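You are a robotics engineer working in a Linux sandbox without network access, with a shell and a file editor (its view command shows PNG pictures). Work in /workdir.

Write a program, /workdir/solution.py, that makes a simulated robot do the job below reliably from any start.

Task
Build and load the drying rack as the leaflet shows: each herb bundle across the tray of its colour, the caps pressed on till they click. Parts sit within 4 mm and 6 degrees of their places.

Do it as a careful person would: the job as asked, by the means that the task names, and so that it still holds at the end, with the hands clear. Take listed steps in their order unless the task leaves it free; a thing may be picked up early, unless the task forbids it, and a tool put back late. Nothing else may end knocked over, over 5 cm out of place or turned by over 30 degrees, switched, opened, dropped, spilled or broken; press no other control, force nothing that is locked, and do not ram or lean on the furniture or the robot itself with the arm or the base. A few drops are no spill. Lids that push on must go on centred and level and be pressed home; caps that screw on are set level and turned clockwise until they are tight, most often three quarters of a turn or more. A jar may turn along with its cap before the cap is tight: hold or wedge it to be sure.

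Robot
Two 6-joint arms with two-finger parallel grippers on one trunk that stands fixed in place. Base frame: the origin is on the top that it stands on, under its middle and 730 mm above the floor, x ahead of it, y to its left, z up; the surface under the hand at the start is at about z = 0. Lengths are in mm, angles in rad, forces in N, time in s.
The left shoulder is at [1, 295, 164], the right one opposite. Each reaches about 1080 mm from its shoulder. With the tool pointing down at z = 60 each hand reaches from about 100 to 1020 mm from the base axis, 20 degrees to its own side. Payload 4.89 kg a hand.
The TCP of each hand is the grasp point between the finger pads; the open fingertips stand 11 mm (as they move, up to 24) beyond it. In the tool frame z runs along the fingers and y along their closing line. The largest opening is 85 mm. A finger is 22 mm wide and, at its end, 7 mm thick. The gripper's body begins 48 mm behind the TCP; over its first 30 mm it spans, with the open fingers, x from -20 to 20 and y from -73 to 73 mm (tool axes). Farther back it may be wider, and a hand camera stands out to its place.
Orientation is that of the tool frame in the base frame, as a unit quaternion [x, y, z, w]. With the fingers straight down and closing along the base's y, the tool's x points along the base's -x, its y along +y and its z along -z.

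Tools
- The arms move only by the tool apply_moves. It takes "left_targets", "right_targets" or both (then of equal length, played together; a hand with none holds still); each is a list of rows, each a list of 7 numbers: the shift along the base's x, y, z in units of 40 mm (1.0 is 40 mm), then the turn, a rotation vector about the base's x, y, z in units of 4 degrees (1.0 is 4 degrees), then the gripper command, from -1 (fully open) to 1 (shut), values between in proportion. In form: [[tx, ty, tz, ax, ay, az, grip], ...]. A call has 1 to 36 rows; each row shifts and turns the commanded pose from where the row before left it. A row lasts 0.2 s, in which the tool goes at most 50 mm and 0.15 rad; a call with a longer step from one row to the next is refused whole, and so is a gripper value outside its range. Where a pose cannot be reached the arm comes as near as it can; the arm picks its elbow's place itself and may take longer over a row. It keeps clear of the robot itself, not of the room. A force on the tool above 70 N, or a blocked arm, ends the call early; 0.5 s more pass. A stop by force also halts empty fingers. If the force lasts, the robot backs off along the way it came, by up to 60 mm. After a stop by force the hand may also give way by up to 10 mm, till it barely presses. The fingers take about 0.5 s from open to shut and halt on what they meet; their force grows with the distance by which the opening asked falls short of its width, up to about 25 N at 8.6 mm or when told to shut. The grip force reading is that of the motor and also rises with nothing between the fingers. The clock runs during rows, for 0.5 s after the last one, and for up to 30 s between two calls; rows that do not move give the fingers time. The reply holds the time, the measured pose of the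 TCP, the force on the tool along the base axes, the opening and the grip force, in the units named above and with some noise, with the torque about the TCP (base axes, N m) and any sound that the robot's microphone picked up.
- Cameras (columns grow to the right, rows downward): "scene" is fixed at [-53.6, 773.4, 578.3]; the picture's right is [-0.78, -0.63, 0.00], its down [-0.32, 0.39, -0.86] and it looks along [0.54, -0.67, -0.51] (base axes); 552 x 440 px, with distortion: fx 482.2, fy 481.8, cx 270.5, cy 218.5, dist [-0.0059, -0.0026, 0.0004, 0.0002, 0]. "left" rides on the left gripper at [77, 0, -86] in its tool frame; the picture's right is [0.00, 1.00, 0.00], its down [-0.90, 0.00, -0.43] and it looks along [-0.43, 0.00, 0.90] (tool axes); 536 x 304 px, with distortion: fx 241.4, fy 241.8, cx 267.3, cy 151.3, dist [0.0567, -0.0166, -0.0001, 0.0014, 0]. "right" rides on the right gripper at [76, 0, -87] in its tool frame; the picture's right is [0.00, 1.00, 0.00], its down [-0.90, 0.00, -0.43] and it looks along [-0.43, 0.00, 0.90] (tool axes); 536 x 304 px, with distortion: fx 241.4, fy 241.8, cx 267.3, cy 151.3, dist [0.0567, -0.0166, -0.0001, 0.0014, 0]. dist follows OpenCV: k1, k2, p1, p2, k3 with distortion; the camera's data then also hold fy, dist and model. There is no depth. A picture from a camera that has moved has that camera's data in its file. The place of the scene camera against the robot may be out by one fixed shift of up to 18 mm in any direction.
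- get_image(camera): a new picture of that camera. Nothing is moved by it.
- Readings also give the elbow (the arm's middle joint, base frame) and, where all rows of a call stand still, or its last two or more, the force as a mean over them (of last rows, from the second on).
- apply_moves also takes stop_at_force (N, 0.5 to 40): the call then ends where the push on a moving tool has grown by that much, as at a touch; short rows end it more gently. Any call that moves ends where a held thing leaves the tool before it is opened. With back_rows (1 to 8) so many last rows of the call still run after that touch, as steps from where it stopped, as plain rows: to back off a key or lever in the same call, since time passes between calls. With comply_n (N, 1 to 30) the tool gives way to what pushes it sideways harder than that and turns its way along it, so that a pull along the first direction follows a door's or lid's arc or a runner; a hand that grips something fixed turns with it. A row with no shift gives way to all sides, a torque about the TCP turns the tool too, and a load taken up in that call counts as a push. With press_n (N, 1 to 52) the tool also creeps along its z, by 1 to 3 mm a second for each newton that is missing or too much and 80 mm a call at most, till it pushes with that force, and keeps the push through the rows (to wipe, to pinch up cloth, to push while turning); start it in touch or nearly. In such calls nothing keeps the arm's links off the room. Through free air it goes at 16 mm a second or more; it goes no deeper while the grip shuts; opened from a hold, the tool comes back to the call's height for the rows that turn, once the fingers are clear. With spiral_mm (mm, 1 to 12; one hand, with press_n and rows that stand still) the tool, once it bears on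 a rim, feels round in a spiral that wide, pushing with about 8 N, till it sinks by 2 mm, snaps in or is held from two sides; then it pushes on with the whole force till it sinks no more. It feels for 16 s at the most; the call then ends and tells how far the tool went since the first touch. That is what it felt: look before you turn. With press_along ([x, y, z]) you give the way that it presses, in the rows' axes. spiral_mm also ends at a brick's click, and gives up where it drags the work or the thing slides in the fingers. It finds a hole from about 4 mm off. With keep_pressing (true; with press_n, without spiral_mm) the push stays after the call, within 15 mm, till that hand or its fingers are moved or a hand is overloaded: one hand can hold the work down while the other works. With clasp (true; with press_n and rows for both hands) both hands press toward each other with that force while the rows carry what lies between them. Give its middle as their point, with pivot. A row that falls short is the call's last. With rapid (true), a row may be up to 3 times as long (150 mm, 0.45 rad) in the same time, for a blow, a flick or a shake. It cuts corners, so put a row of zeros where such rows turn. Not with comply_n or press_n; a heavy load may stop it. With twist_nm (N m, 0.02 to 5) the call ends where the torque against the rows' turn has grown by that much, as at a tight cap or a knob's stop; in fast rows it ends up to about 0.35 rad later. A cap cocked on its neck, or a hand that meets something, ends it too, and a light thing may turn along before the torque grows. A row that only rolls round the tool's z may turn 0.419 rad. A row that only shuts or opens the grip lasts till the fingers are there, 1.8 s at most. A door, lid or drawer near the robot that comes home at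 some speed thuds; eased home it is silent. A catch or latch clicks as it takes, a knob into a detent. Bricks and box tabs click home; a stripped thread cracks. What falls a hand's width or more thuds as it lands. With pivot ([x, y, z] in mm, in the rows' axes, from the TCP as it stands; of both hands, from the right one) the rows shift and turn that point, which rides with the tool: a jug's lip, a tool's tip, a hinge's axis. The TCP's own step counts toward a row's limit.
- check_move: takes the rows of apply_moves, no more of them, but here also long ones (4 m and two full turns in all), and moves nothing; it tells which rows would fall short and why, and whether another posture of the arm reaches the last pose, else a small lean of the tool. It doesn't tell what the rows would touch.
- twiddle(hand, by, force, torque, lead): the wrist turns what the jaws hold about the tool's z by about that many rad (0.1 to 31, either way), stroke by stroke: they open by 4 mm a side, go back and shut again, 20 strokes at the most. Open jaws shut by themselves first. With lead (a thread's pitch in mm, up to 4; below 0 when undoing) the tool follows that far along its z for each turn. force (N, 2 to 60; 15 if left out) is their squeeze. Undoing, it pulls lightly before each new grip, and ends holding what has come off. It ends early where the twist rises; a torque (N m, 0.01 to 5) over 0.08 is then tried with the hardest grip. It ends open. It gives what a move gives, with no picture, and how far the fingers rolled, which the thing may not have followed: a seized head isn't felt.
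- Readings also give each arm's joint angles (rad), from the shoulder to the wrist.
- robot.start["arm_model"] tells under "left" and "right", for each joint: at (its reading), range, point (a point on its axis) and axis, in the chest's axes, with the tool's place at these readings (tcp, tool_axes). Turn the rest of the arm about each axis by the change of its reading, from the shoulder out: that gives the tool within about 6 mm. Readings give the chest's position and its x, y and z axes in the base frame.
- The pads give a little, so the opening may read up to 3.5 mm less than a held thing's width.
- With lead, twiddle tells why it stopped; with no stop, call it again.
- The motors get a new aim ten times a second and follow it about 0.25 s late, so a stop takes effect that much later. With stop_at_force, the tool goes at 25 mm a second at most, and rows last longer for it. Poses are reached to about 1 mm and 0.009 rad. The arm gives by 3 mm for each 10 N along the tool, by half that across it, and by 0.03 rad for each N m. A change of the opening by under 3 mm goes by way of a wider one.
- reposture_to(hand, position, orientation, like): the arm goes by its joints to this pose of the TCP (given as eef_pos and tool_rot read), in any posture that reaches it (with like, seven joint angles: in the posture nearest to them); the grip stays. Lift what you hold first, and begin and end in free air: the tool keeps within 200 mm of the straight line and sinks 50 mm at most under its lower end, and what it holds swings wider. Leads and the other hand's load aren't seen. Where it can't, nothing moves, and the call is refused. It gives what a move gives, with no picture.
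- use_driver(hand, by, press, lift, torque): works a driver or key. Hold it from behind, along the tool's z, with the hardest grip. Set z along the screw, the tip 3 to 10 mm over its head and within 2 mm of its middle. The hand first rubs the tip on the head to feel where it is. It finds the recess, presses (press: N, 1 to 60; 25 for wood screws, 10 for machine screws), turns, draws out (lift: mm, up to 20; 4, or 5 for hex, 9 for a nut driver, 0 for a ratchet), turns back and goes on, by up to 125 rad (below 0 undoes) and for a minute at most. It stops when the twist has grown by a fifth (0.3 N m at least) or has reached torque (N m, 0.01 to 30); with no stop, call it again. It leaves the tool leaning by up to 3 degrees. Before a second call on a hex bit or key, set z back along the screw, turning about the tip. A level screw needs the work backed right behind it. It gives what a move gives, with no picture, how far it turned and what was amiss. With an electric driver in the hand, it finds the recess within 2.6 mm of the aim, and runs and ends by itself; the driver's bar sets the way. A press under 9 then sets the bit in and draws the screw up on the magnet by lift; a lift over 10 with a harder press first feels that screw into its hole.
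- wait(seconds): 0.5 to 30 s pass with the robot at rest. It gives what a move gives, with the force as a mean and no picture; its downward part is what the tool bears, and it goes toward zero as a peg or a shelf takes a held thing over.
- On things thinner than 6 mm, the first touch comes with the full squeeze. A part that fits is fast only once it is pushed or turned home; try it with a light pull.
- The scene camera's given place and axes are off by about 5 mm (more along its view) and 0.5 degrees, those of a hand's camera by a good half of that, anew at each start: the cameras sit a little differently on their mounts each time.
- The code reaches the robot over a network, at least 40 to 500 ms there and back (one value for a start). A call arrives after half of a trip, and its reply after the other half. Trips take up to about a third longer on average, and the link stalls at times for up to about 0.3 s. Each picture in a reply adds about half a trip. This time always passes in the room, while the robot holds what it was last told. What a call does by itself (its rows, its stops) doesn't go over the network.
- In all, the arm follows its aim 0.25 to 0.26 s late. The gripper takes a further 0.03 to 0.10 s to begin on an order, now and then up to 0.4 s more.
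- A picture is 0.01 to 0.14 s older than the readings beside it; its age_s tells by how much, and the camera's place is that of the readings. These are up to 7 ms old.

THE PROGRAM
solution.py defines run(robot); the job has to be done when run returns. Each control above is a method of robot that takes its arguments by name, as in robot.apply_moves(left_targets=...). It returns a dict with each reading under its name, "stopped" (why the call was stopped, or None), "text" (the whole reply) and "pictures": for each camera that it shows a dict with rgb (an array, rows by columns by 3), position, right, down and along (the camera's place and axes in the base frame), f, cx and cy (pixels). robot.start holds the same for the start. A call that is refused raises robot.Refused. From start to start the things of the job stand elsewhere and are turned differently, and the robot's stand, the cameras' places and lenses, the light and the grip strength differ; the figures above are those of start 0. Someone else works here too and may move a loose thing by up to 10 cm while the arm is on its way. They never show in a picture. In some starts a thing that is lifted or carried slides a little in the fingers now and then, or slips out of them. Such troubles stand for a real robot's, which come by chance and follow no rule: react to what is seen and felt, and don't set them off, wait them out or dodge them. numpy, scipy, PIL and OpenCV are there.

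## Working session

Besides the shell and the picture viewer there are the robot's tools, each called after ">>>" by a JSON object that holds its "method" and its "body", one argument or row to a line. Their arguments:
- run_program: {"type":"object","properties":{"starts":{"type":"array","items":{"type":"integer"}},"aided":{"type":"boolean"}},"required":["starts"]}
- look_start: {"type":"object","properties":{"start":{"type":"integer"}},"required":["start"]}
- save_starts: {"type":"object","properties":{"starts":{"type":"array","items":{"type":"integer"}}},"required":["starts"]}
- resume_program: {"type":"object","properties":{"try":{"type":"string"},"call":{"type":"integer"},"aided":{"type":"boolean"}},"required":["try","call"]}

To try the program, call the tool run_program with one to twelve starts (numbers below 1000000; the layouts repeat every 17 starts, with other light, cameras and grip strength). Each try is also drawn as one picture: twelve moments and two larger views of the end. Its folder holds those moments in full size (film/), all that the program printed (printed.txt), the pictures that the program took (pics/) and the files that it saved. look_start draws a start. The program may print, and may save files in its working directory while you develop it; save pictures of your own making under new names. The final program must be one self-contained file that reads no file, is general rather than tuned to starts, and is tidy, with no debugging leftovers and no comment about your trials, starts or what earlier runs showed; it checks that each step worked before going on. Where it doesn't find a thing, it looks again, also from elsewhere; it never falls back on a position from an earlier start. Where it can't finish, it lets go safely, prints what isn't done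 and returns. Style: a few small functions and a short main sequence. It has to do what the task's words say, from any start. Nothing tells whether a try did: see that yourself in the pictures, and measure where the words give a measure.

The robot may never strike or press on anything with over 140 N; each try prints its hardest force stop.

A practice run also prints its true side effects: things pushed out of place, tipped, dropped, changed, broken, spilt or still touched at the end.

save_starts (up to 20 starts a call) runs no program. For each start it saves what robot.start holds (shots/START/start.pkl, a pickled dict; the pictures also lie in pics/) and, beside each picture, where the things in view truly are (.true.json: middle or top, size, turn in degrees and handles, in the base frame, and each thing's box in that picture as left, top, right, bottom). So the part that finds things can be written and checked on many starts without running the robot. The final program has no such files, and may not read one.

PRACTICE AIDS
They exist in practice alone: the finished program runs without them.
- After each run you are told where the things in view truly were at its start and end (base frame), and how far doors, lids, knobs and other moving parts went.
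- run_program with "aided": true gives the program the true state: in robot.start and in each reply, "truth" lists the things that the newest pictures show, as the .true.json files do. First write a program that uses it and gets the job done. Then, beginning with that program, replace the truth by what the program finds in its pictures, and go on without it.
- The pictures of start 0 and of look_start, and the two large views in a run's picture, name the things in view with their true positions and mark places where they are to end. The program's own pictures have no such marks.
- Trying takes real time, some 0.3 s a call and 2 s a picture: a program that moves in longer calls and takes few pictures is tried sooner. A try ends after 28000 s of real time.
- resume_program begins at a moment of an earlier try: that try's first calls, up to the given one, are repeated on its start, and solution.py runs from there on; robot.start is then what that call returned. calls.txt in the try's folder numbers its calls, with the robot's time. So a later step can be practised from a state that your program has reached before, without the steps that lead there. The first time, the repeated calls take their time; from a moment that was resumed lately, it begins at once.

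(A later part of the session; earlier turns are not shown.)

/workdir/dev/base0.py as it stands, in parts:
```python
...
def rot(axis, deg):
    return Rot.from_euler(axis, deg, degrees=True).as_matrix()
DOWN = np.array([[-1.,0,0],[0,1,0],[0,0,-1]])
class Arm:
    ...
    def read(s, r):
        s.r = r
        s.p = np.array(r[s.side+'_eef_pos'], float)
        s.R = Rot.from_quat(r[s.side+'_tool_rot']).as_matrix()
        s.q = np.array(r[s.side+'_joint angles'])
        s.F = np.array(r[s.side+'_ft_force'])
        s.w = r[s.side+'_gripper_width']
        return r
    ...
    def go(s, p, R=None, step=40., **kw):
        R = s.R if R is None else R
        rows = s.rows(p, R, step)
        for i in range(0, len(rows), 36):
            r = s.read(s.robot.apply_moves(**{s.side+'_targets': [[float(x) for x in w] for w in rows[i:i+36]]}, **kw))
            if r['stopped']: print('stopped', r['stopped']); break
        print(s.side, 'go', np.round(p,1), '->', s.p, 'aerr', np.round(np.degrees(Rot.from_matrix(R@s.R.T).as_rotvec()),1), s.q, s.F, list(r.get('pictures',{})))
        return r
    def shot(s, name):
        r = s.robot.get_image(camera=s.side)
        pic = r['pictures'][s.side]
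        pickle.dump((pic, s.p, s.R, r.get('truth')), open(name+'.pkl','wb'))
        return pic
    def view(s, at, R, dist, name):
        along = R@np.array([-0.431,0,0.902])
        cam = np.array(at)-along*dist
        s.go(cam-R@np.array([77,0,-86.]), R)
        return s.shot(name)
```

View /tmp/a.png

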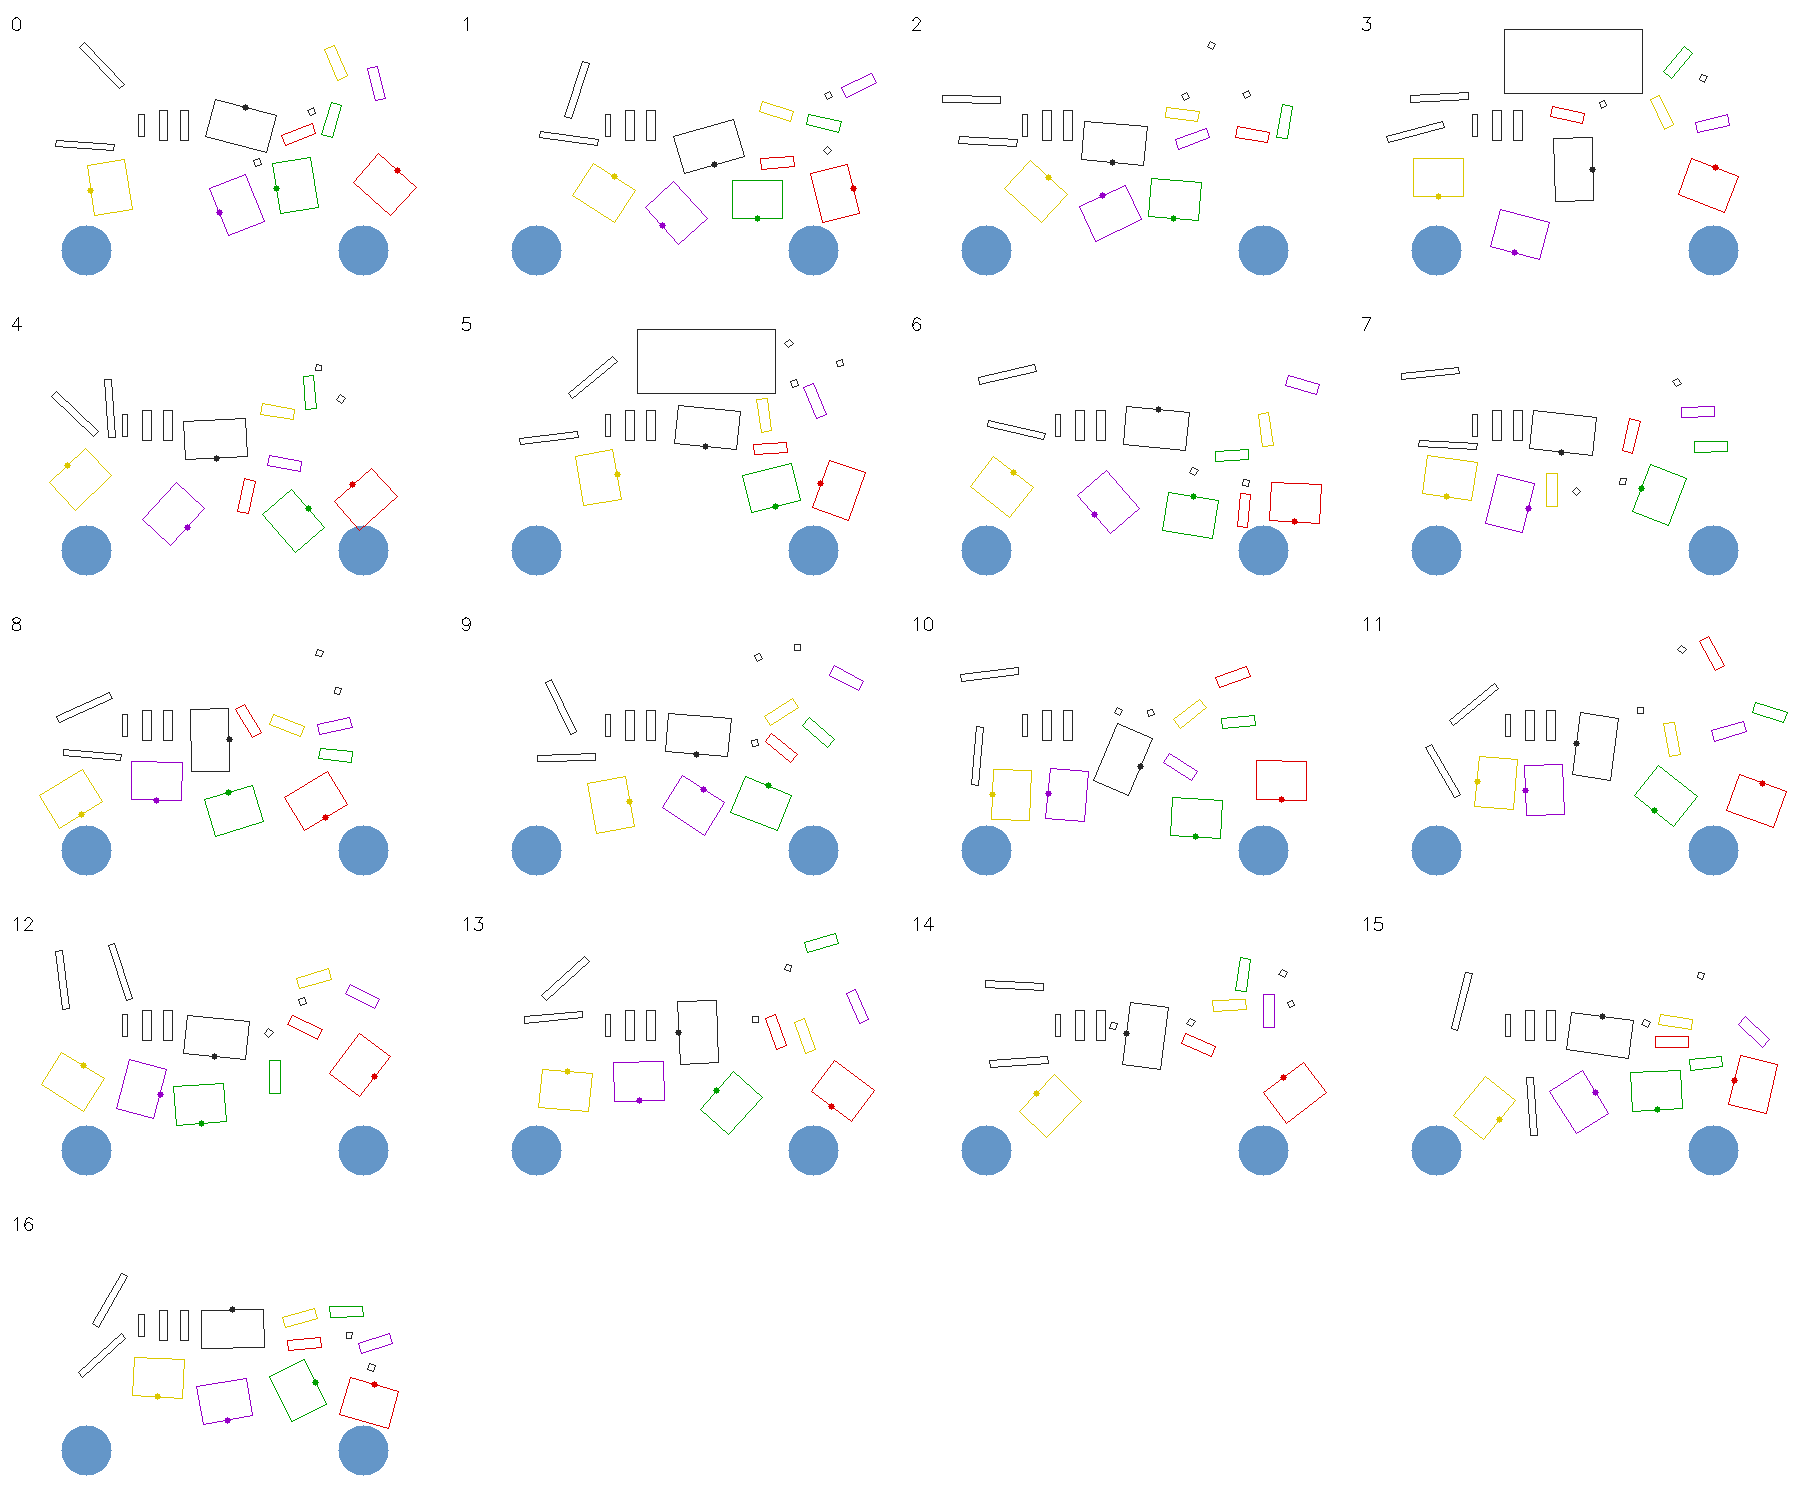

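```bash
cd /workdir; cat >> dev/base0.py <<'EOF'

def unit(v): return np.asarray(v,float)/np.linalg.norm(v)
MIR = np.diag([1.,-1,1])
def ik(side, p, R):
    p = np.array(p,float)
    if side=='right': p, R = MIR@p, MIR@R@MIR
    z = R[:,2]; W = p-242.1*z; d = W-[60,420,164]
    r2 = d[0]**2+d[1]**2-134**2
    if r2<1: return None
    q0 = -np.arctan2(d[1],d[0])-np.arctan2(134,np.sqrt(r2))
    e = np.array([np.cos(q0),-np.sin(q0),0]); n = np.array([np.sin(q0),np.cos(q0),0])
    u = unit(np.cross(z,n)); w = d-100*u
    a,b = w@e, w[2]
    c = (a*a+b*b-425**2-392**2)/(2*425*392)
    if abs(c)>1: return None
    q3 = np.arccos(c); q1 = np.arctan2(a,b)-np.arctan2(392*np.sin(q3),425+392*c)
    q4 = q1+q3-np.arctan2(-u[2],u@e)
    return np.array([q0,q1,0,q3,q4,np.arccos(-z@n),np.arctan2(R[:,0]@np.cross(z,u),-R[:,0]@u)])
def tool(yaw, tilt=0):
    """yaw 0: camera on the -x side looking to +x; tilt>0 points the fingers the way the camera looks"""
    return rot('z',yaw)@rot('y',-tilt)@DOWN
EOF
cat dev/base0.py > solution.py; cat >> solution.py <<'EOF'

def run(robot):
    L = Arm(robot,'left'); Rr = Arm(robot,'right')
    print(ik('left',L.p,L.R),L.q,ik('right',Rr.p,Rr.R),Rr.q)
    def chk(A,p,R):
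        d=np.array(p)-A.p; a=Rot.from_matrix(R@A.R.T).as_rotvec()
        r=robot.check_move(**{A.side+'_targets':[[*map(float,d/40),*map(float,np.degrees(a)/4),-1]]})
        print('CHK',p,None if ik(A.side,p,R) is None else ik(A.side,p,R).round(2),r['text'], list(r))
    Rr.go([450,-420,300])
    for x in (330,300,270,240,210):
        chk(Rr,[x,-420,12],tool(0))
    chk(Rr,[270,-420,12],tool(-120))
    chk(Rr,[1270,-420,12],tool(0))
    chk(Rr,[240,-420,12],tool(-120,20))
    # survey, right
    k=0
    for (x,y,yaw) in [(520,-300,0),(520,-480,0),(400,-480,-90),(400,-300,-130),(400,-300,90)]:
        Rr.go([x,y,280],tool(yaw/2+0)); Rr.go([x,y,280],tool(yaw)); Rr.shot(f'r{k}'); k+=1
    Rr.go([450,-420,300],tool(0))
    # close: bundles and caps
    Rr.view([479,-263,9],tool(0),170,'r_cap0')
    Rr.view([479,-263,9],tool(0,30),190,'r_cap1')
    Rr.view([454,-323,9],tool(0,-25),190,'r_bun0')
    Rr.go([450,-420,300],tool(0))
    Rr.view([256,-213,12],tool(99,-25),210,'r_tray0')
    Rr.go([450,-450,350],tool(0))
    k=0
    L.go([450,38,400])
    for (x,y,z,yaw) in [(400,0,330,0),(400,200,380,0),(420,400,300,0),(420,400,300,90),(420,250,380,-90),(350,100,380,-130)]:
        L.go([x,y,z],tool(yaw/2)); L.go([x,y,z],tool(yaw)); L.shot(f'l{k}'); k+=1
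    L.go([350,100,380],tool(0))
    L.view([438,155,235],tool(0,-25),190,'l_lad0')
    L.view([438,155,190],tool(0,0),250,'l_lad1')
    L.view([438,155,170],tool(0,30),240,'l_lad2')
    L.view([438,155,70],tool(0,30),240,'l_lad3')
    L.go([350,100,380],tool(0))
    L.view([256,-213,12],tool(-81,20),220,'l_tray1')
    L.view([256,-213,12],tool(-81,-25),220,'l_tray2')
    L.view([256,-213,12],tool(-120,10),220,'l_tray3')
    L.view([437,-48,32],tool(-15,-25),230,'l_foot0')
    L.view([437,-48,32],tool(-15,10),230,'l_foot1')
    L.go([380,0,380],tool(0))
    L.go([420,400,380],tool(-90))
    L.view([438,253,60],tool(-90,25),210,'l_sign0')
    L.view([438,187,170],tool(-90,25),230,'l_lad4')
    L.go([420,400,380],tool(-90))
    L.view([377,424,12],tool(0,-20),190,'l_rail0')
EOF
python3 - <<'EOF'
exec(open('/workdir/dev/base0.py').read())
print(ik('left',[399.9,-45.1,350.2],rot('y',-70)@rot('z',180)@DOWN))
EOF
```

```text
[ 1.04982924  0.19408606  0.          1.9997574   3.13322991  2.52357963
 -2.60410983]
```

>>> {"method": "run_program", "body": {
  "starts": [0],
  "aided": true
}}

```text
start 0: the program ran to its end; ended at 116 s after 83 calls; force stops 0; side effects: none; picture: runs/004_start0/film.png
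truly, at the start (base frame, mm): rack foot middle [437.0, -48.0, 16.0], turned 75.0 degrees; ladder side middle [438.0, 187.0, 121.0], turned -90.0 degrees; top rail middle [377.0, 424.0, 6.0], turned -94.0 degrees; ladder side middle [438.0, 123.0, 121.0], turned -90.0 degrees; top rail middle [619.0, 373.0, 6.0], turned -136.0 degrees; green drying tray middle [256.0, -213.0, 12.0], turned -171.0 degrees; mint bundle middle [454.0, -323.0, 9.0], turned 164.0 degrees; yellow drying tray middle [250.0, 349.0, 12.0], turned -171.0 degrees; chamomile bundle middle [628.0, -336.0, 9.0], turned 23.0 degrees; red drying tray middle [258.0, -484.0, 12.0], turned 48.0 degrees; rose bundle middle [410.0, -223.0, 9.0], turned 111.0 degrees; purple drying tray middle [197.0, -36.0, 12.0], turned -158.0 degrees; lavender bundle middle [565.0, -459.0, 9.0], turned -166.0 degrees; drying sign middle [438.0, 253.0, 54.0], turned 0.0 degrees; dowel cap middle [479.0, -263.0, 9.0], turned -155.0 degrees; dowel cap middle [326.0, -99.0, 9.0], turned -72.0 degrees
truly, at the end (base frame, mm): rack foot middle [437.0, -48.0, 16.0], turned 75.0 degrees; ladder side middle [438.0, 187.0, 121.0], turned -90.0 degrees; top rail middle [377.0, 424.0, 6.0], turned -94.0 degrees; ladder side middle [438.0, 123.0, 121.0], turned -90.0 degrees; top rail middle [619.0, 373.0, 6.0], turned -136.0 degrees; mint bundle middle [454.0, -323.0, 9.0], turned 164.0 degrees; yellow drying tray middle [250.0, 349.0, 12.0], turned -171.0 degrees; chamomile bundle middle [628.0, -336.0, 9.0], turned 23.0 degrees; red drying tray middle [258.0, -484.0, 12.0], turned 48.0 degrees; rose bundle middle [410.0, -223.0, 9.0], turned 111.0 degrees; lavender bundle middle [565.0, -459.0, 9.0], turned -166.0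 degrees; drying sign middle [438.0, 253.0, 54.0], turned 0.0 degrees; dowel cap middle [479.0, -263.0, 9.0], turned -155.0 degrees; dowel cap middle [326.0, -99.0, 9.0], turned -72.0 degrees; dowel cap middle [484.0, -448.0, 9.0], turned 36.0 degrees; dowel cap middle [488.0, -205.0, 9.0], turned 74.0 degrees
9.2 379.3] aerr [ 0.  -0.4  0. ] [ 0.518 -0.185  0.     1.653  1.466  1.567 -1.751] [-0.9  0.2  0.6] []
left go [350 100 380] -> [350.5  99.2 379.8] aerr [-0.3  0.  -0.3] [ 0.524 -0.183  0.     1.651  1.466  1.576  0.529] [ 0.  -0.5  0.8] []
left go [469.7 155.  314.4] -> [472.2 155.6 315.3] aerr [ 0.3 -0.1  0.3] [0.239 0.188 0.    1.398 1.161 1.468 0.211] [-0.8 -0.2  0.9] []
left go [407.2 155.  329.5] -> [405.3 154.8 328.2] aerr [ 0.3 -0.1 -0.1] [ 0.34  -0.183  0.     1.784  1.6    1.566  0.34 ] [ 0.7 -0.6  0. ] []
left go [349.9 155.  269.8] -> [349.1 153.6 270.4] aerr [-0.2  0.  -0.3] [ 0.572 -0.435  0.     2.299  2.313  1.85   0.511] [-0.3  0.1 -0.1] []
left go [349.9 155.  169.8] -> [352.5 156.1 170.2] aerr [-0.   0.   0.1] [ 0.555 -0.281  0.     2.499  2.676  1.838  0.489] [-0.1  0.2  0.4] []
left go [350 100 380] -> [347.3 102.3 381.3] aerr [-0.2  0.1  0. ] [ 0.518 -0.195  0.     1.658  1.463  1.574  0.518] [ 0.  -0.9 -0.7] []
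left go [ 247.4 -158.5  111.6] -> [ 248.2 -159.4  106.5] aerr [-0.1 -0.1  0. ] [ 0.976  0.305  0.     2.011  2.634  1.424 -0.415] [0.1 0.1 0. ] []
left go [ 260.9 -244.   121.4] -> [ 257.3 -219.   118.7] aerr [13.8  2.2 -0.1] [ 1.091  0.595  0.     1.346  1.758  1.628 -0.316] [-0.8  0.2 -0.8] []
left go [ 274.5 -180.9  119.6] -> [ 273.8 -179.8  121.7] aerr [0.3 0.1 0.1] [ 0.955  0.387  0.     1.735  2.203  1.412 -1.136] [ 0.3  0.8 -0.2] []
left go [467.2 -56.1 151.4] -> [467.3 -56.9 150.4] aerr [ 0.3 -0.1 -0.4] [0.592 0.579 0.    1.274 1.44  1.428 0.304] [-0.2 -0.1  1. ] []
left go [395.6 -36.9 147.8] -> [396.6 -35.  148.7] aerr [-0.1 -0.   0.1] [0.73  0.204 0.    1.927 2.285 1.649 0.459] [ 0.5 -0.5 -0.7] []
left go [380   0 380] -> [379.   -0.8 378.9] aerr [-0.1 -0.2 -0.1] [0.665 0.049 0.    1.436 1.484 1.571 0.667] [ 0.5  0.6 -0.1] []
left go [420 400 380] -> [419.4 398.3 381.9] aerr [ 0.6 -0.1  0.3] [-0.326 -0.367  0.     1.775  1.405  1.564 -1.902] [ 0.5 -0.6 -0.3] []
left go [438. 309. 148.] -> [441.7 310.1 147.8] aerr [-0.3 -0.  -0.4] [-0.335 -0.19   0.     2.292  1.957  1.164 -1.93 ] [0.9 0.  0.2] []
left go [438.  258.4 270.7] -> [436.6 255.  272.9] aerr [-0.5  0.3 -0.1] [-0.188 -0.307  0.     2.053  1.663  1.15  -1.777] [ 0.3  0.3 -0.2] []
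left go [420 400 380] -> [419.2 401.2 380.2] aerr [ 0.6 -0.2  0. ] [-0.335 -0.367  0.     1.778  1.405  1.562 -1.906] [-0.3 -0.2 -0.5] []
left go [401.6 424.   93.9] -> [403.9 425.4  92. ] aerr [-0.1 -0.5  0.1] [-0.33   0.     0.     2.218  1.88   1.686 -0.311] [-0.1  1.1 -0.5] []
```

```bash
cd /workdir; head -50 runs/004_start0/printed.txt | cut -c1-700; python3 -c "
import cv2,numpy as np,pickle
def m(names,out,f=1.6,cols=2):
    ims=[cv2.resize(pickle.load(open(f'runs/004_start0/{n}.pkl','rb'))[0]['rgb'][...,::-1],None,fx=f,fy=f,interpolation=cv2.INTER_CUBIC) for n in names]
    while len(ims)%cols: ims.append(ims[0]*0)
    cv2.imwrite(out,np.vstack([np.hstack(ims[i:i+cols]) for i in range(0,len(ims),cols)]))
m(['l_lad0','l_lad1','l_lad2','l_lad3','l_lad4','l_sign0'],'/tmp/a.png')
m(['r_tray0','l_tray1','l_tray2','l_tray3','l_foot0','l_foot1'],'/tmp/b.png')
m(['r0','r1','r2','r3','r4','r_cap0','r_cap1','r_bun0','l0','l1','l2','l_rail0'],'/tmp/c.png',1.05,3)
"
```

```text
[0.43836787 0.29260583 0.         1.27675065 1.56935648 1.57079633
 0.43836787] [0.438 0.293 0.    1.278 1.569 1.571 0.438] [-0.29370571  0.08524499  0.          1.51478193  1.60002692  1.57079633
 -0.29370571] [-0.293  0.086  0.     1.515  1.6    1.571 -0.293]
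right go [ 450 -420  300] -> [ 449.2 -419.1  299.4] aerr [0.  0.1 0. ] [-0.349 -0.3    0.     1.946  1.646  1.571 -0.349] [0.4 0.1 0.3] []
CHK [330, -420, 12] [-0.52 -0.19  0.    2.75  2.56  1.57 -0.52] every row is in reach ['stopped', 'text', 'every row is in reach', 'truth', 'pictures']
CHK [300, -420, 12] [-0.59 -0.33  0.    2.82  2.49  1.57 -0.59] right hand would fall short: row 1 (row 1: the arm would meet the robot's body; short by 18.0 mm and 0.0 rad; no clear posture reaches the last pose from here; it does with the tool turned by [-0.192, 0.192, 0.0] rad about the base axes) ['stopped', 'text', 'right hand would fall short', 'truth', 'pictures']
CHK [270, -420, 12] [-0.69 -0.54  0.    2.89  2.35  1.57 -0.69] right hand would fall short: row 1 (row 1: the arm would meet the robot's body; short by 41.0 mm and 0.0 rad; another posture of the arm reaches the last pose) ['stopped', 'text', 'right hand would fall short', 'truth', 'pictures']
CHK [240, -420, 12] [-0.84 -0.88  0.    2.93  2.05  1.57 -0.84] right hand would fall short: row 1 (row 1: the arm would meet the robot's body; short by 61.0 mm and 0.0 rad; another posture of the arm reaches the last pose) ['stopped', 'text', 'right hand would fall short', 'truth', 'pictures']
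CHK [210, -420, 12] [-1.1  -1.46  0.    2.92  1.46  1.57 -1.1 ] right hand would fall short: row 1 (row 1: the arm would meet the robot's body; short by 77.0 mm and 0.0 rad; no clear posture reaches the last pose from here; it does with the tool turned by [0.0, 0.524, 0.0] rad about the base axes) ['stopped', 'text', 'right hand would fall short', 'truth', 'pictures']
CHK [270, -420, 12] [-0.69 -0.54  0.    2.89  2.35  1.57  1.4 ] right hand would fall short: row 1 (row 1: the arm would meet the robot's body; short by 40.0 mm and 0.262 rad; another posture of the arm reaches the last pose) ['stopped', 'text', 'right hand would fall short', 'truth', 'pictures']
CHK [1270, -420, 12] None right hand would fall short: row 1 (row 1: joint 3 at its end (1 is at the shoulder); short by 325.0 mm and 0.0 rad; no clear posture reaches the last pose from here) ['stopped', 'text', 'right hand would fall short', 'truth', 'pictures']
CHK [240, -420, 12] [-0.3  -0.33  0.    2.85  2.44  1.91  1.81] right hand would fall short: row 1 (row 1: the arm would meet the robot's body; short by 37.0 mm and 0.227 rad; no clear posture reaches the last pose from here; it does with the tool turned by [0.122, 0.209, -0.087] rad about the base axes) ['stopped', 'text', 'right hand would fall short', 'truth', 'pictures']
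right go [ 520 -300  280] -> [ 520.9 -302.3  281.7] aerr [0. 0. 0.] [-0.035 -0.072  0.     1.806  1.735  1.571 -0.035] [-0.3 -0.1 -0.2] []
right go [ 520 -300  280] -> [ 519.2 -300.   279.2] aerr [0. 0. 0.] [-0.031 -0.073  0.     1.815  1.742  1.571 -0.031] [0.5 0.  0.2] []
right go [ 520 -480  280] -> [ 520.1 -480.   280.6] aerr [0. 0. 0.] [-0.422 -0.099  0.     1.834  1.735  1.571 -0.422] [ 0.4  0.4 -0.3] []
right go [ 520 -480  280] -> [ 520.4 -478.6  279.6] aerr [0. 0. 0.] [-0.419 -0.099  0.     1.838  1.738  1.571 -0.419] [ 0.4  0.1 -0.2] []
right go [ 400 -480  280] -> [ 400.8 -479.7  280.8] aerr [ 0.1  0.2 -0.2] [-0.571 -0.419  0.     2.065  1.649  1.571  0.211] [ 0.9 -0.7 -0.4] []
right go [ 400 -480  280] -> [ 399.  -479.3  279.7] aerr [-0.1 -0.1  0.4] [-0.574 -0.421  0.     2.068  1.644  1.569  1.004] [ 0.3  1.1 -0.7] []
right go [ 400 -300  280] -> [ 401.3 -300.3  277.1] aerr [-0.  -0.3 -0.2] [-0.042 -0.368  0.     2.044  1.672  1.571  1.089] [ 0.7  0.1 -0.4] []
right go [ 400 -300  280] -> [ 400.3 -299.6  282.2] aerr [0.2 0.2 0.2] [-0.038 -0.375  0.     2.037  1.663  1.573  2.234] [0.3 0.5 0.1] []
right go [ 400 -300  280] -> [ 399.4 -298.8  279.9] aerr [ 0.1 -0.3 -0.3] [-0.037 -0.372  0.     2.039  1.662  1.573 -0.827] [0.2 0.8 0.5] []
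right go [ 400 -300  280] -> [ 399.7 -301.   279.7] aerr [-0.5  0.2 -0. ] [-0.051 -0.38   0.     2.046  1.669  1.56  -1.621] [ 0.1 -1.6  0.1] []
right go [ 450 -420  300] -> [ 450.6 -422.7  299.9] aerr [ 0.  -0.3  0. ] [-0.354 -0.291  0.     1.936  1.637  1.574 -0.354] [ 0.  -0.4  0.4] []
right go [ 482.7 -263.    76.3] -> [ 485.2 -262.4   77.1] aerr [ 0.3  0.1 -0.1] [0.058 0.11  0.    2.211 2.323 1.576 0.056] [-0.3  0.8  0.3] []
right go [ 432.1 -263.    80.5] -> [ 430.  -263.    80.9] aerr [-0.2  0.  -0.2] [ 0.087 -0.01   0.     2.677  3.189  1.609  0.073] [ 0.   0.9 -0.2] []
right go [ 485.7 -323.    88.4] -> [ 488.  -322.6   88.4] aerr [0.  0.  0.2] [-0.07   0.264  0.     1.918  1.744  1.6   -0.058] [ 0.6 -0.1  0. ] []
right go [ 450 -420  300] -> [ 450.3 -418.4  298.9] aerr [-0.2  0.3  0.1] [-0.349 -0.3    0.     1.946  1.651  1.566 -0.347] [ 0.4 -0.6  0.8] []
right go [ 251.1 -181.9  111.4] -> [ 247.9 -180.6  112.6] aerr [ 0.5  0.3 -0.1] [ 0.75  -0.134  0.     2.328  1.936  1.939 -0.93 ] [ 0.2  0.4 -0.1] []
right go [ 450 -450  350] -> [ 452.1 -450.   348.3] aerr [-0.3  0.2  0.1] [-0.428 -0.291  0.     1.813  1.522  1.566 -0.426] [-0.1  1.  -0.2] []
left go [450  38 400] -> [445.9  40.  398.4] aerr [0.  0.2 0. ] [0.529 0.084 0.    1.353 1.438 1.573 0.529] [-0.4 -0.2 -1. ] []
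left go [400   0 330] -> [403.1  -1.6 331.9] aerr [-0.1  0.   0. ] [0.639 0.084 0.    1.522 1.604 1.573 0.639] [-0.4  0.5  0. ] []
left go [400   0 330] -> [4.002e+02 2.000e-01 3.298e+02] aerr [0. 0. 0.] [0.639 0.075 0.    1.538 1.611 1.571 0.639] [-0.5  0.4  0.7] []
left go [400 200 380] -> [398.8 199.4 380.8] aerr [ 0.3 -0.3  0. ] [ 0.236 -0.255  0.     1.703  1.445  1.564  0.236] [ 0.1  0.  -0.5] []
left go [400 200 380] -> [401.  200.7 379.6] aerr [-0.3  0.1  0. ] [ 0.237 -0.253  0.     1.705  1.454  1.576  0.237] [-0.6  0.7  0.6] []
left go [420 400 300] -> [422.1 398.  299.1] aerr [ 0.3 -0.1  0.1] [-0.323 -0.372  0.     1.99   1.614  1.564 -0.325] [-0.9  0.4  0.3] []
left go [420 400 300] -> [419.5 399.8 300.3] aerr [0.2 0.  0.1] [-0.328 -0.379  0.     1.991  1.611  1.567 -0.328] [-0.5 -0.1  0.4] []
left go [420 400 300] -> [420.1 401.5 301.2] aerr [-0.3 -0.1 -0.3] [-0.325 -0.377  0.     1.988  1.611  1.578  0.466] [-0.5  0.1  0.5] []
left go [420 400 300] -> [419.8 400.3 298.7] aerr [-0.  -0.2  0.2] [-0.326 -0.379  0.     1.995  1.616  1.571  1.243] [ 0.3  0.3 -0.6] []
left go [420 250 380] -> [420.5 249.8 381.4] aerr [-0.2 -0.2  0.2] [ 0.101 -0.267  0.     1.71   1.44   1.574 -0.686] [-0.9 -0.4  0.2] []
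left go [420 250 380] -> [419.7 250.  379.8] aerr [ 0.2 -0.2  0. ] [ 0.096 -0.272  0.     1.719  1.445  1.567 -1.475] [-0.1  0.1  0.1] []
left go [350 100 380] -> [350.1 100.5 379.3] aerr [-0.1  0.1 -0.2] [ 0.518 -0.188  0.     1.656  1.468  1.573 -0.611] [-0.3  0.1 -0.4] []
left go [350 100 380] -> [350.2  99.2 379.3] aerr [ 0.  -0.4  0. ] [ 0.518 -0.185  0.     1.653  1.466  1.567 -1.751] [-0.9  0.2  0.6] []
left go [350 100 380] -> [350.5  99.2 379.8] aerr [-0.3  0.  -0.3] [ 0.524 -0.183  0.     1.651  1.466  1.576  0.529] [ 0.  -0.5  0.8] []
left go [469.7 155.  314.4] -> [472.2 155.6 315.3] aerr [ 0.3 -0.1  0.3] [0.239 0.188 0.    1.398 1.161 1.468 0.211] [-0.8 -0.2  0.9] []
left go [407.2 155.  329.5] -> [405.3 154.8 328.2] aerr [ 0.3 -0.1 -0.1] [ 0.34  -0.183  0.     1.784  1.6    1.566  0.34 ] [ 0.7 -0.6  0. ] []
left go [349.9 155.  269.8] -> [349.1 153.6 270.4] aerr [-0.2  0.  -0.3] [ 0.572 -0.435  0.     2.299  2.313  1.85   0.511] [-0.3  0.1 -0.1] []
left go [349.9 155.  169.8] -> [352.5 156.1 170.2] aerr [-0.   0.   0.1] [ 0.555 -0.281  0.     2.499  2.676  1.838  0.489] [-0.1  0.2  0.4] []
left go [350 100 380] -> [347.3 102.3 381.3] aerr [-0.2  0.1  0. ] [ 0.518 -0.195  0.     1.658  1.463  1.574  0.518] [ 0.  -0.9 -0.7] []
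left go [ 247.4 -158.5  111.6] -> [ 248.2 -159.4  106.5] aerr [-0.1 -0.1  0. ] [ 0.976  0.305  0.     2.011  2.634  1.424 -0.415] [0.1 0.1 0. ] []
left go [ 260.9 -244.   121.4] -> [ 257.3 -219.   118.7] aerr [13.8  2.2 -0.1] [ 1.091  0.595  0.     1.346  1.758  1.628 -0.316] [-0.8  0.2 -0.8] []
```

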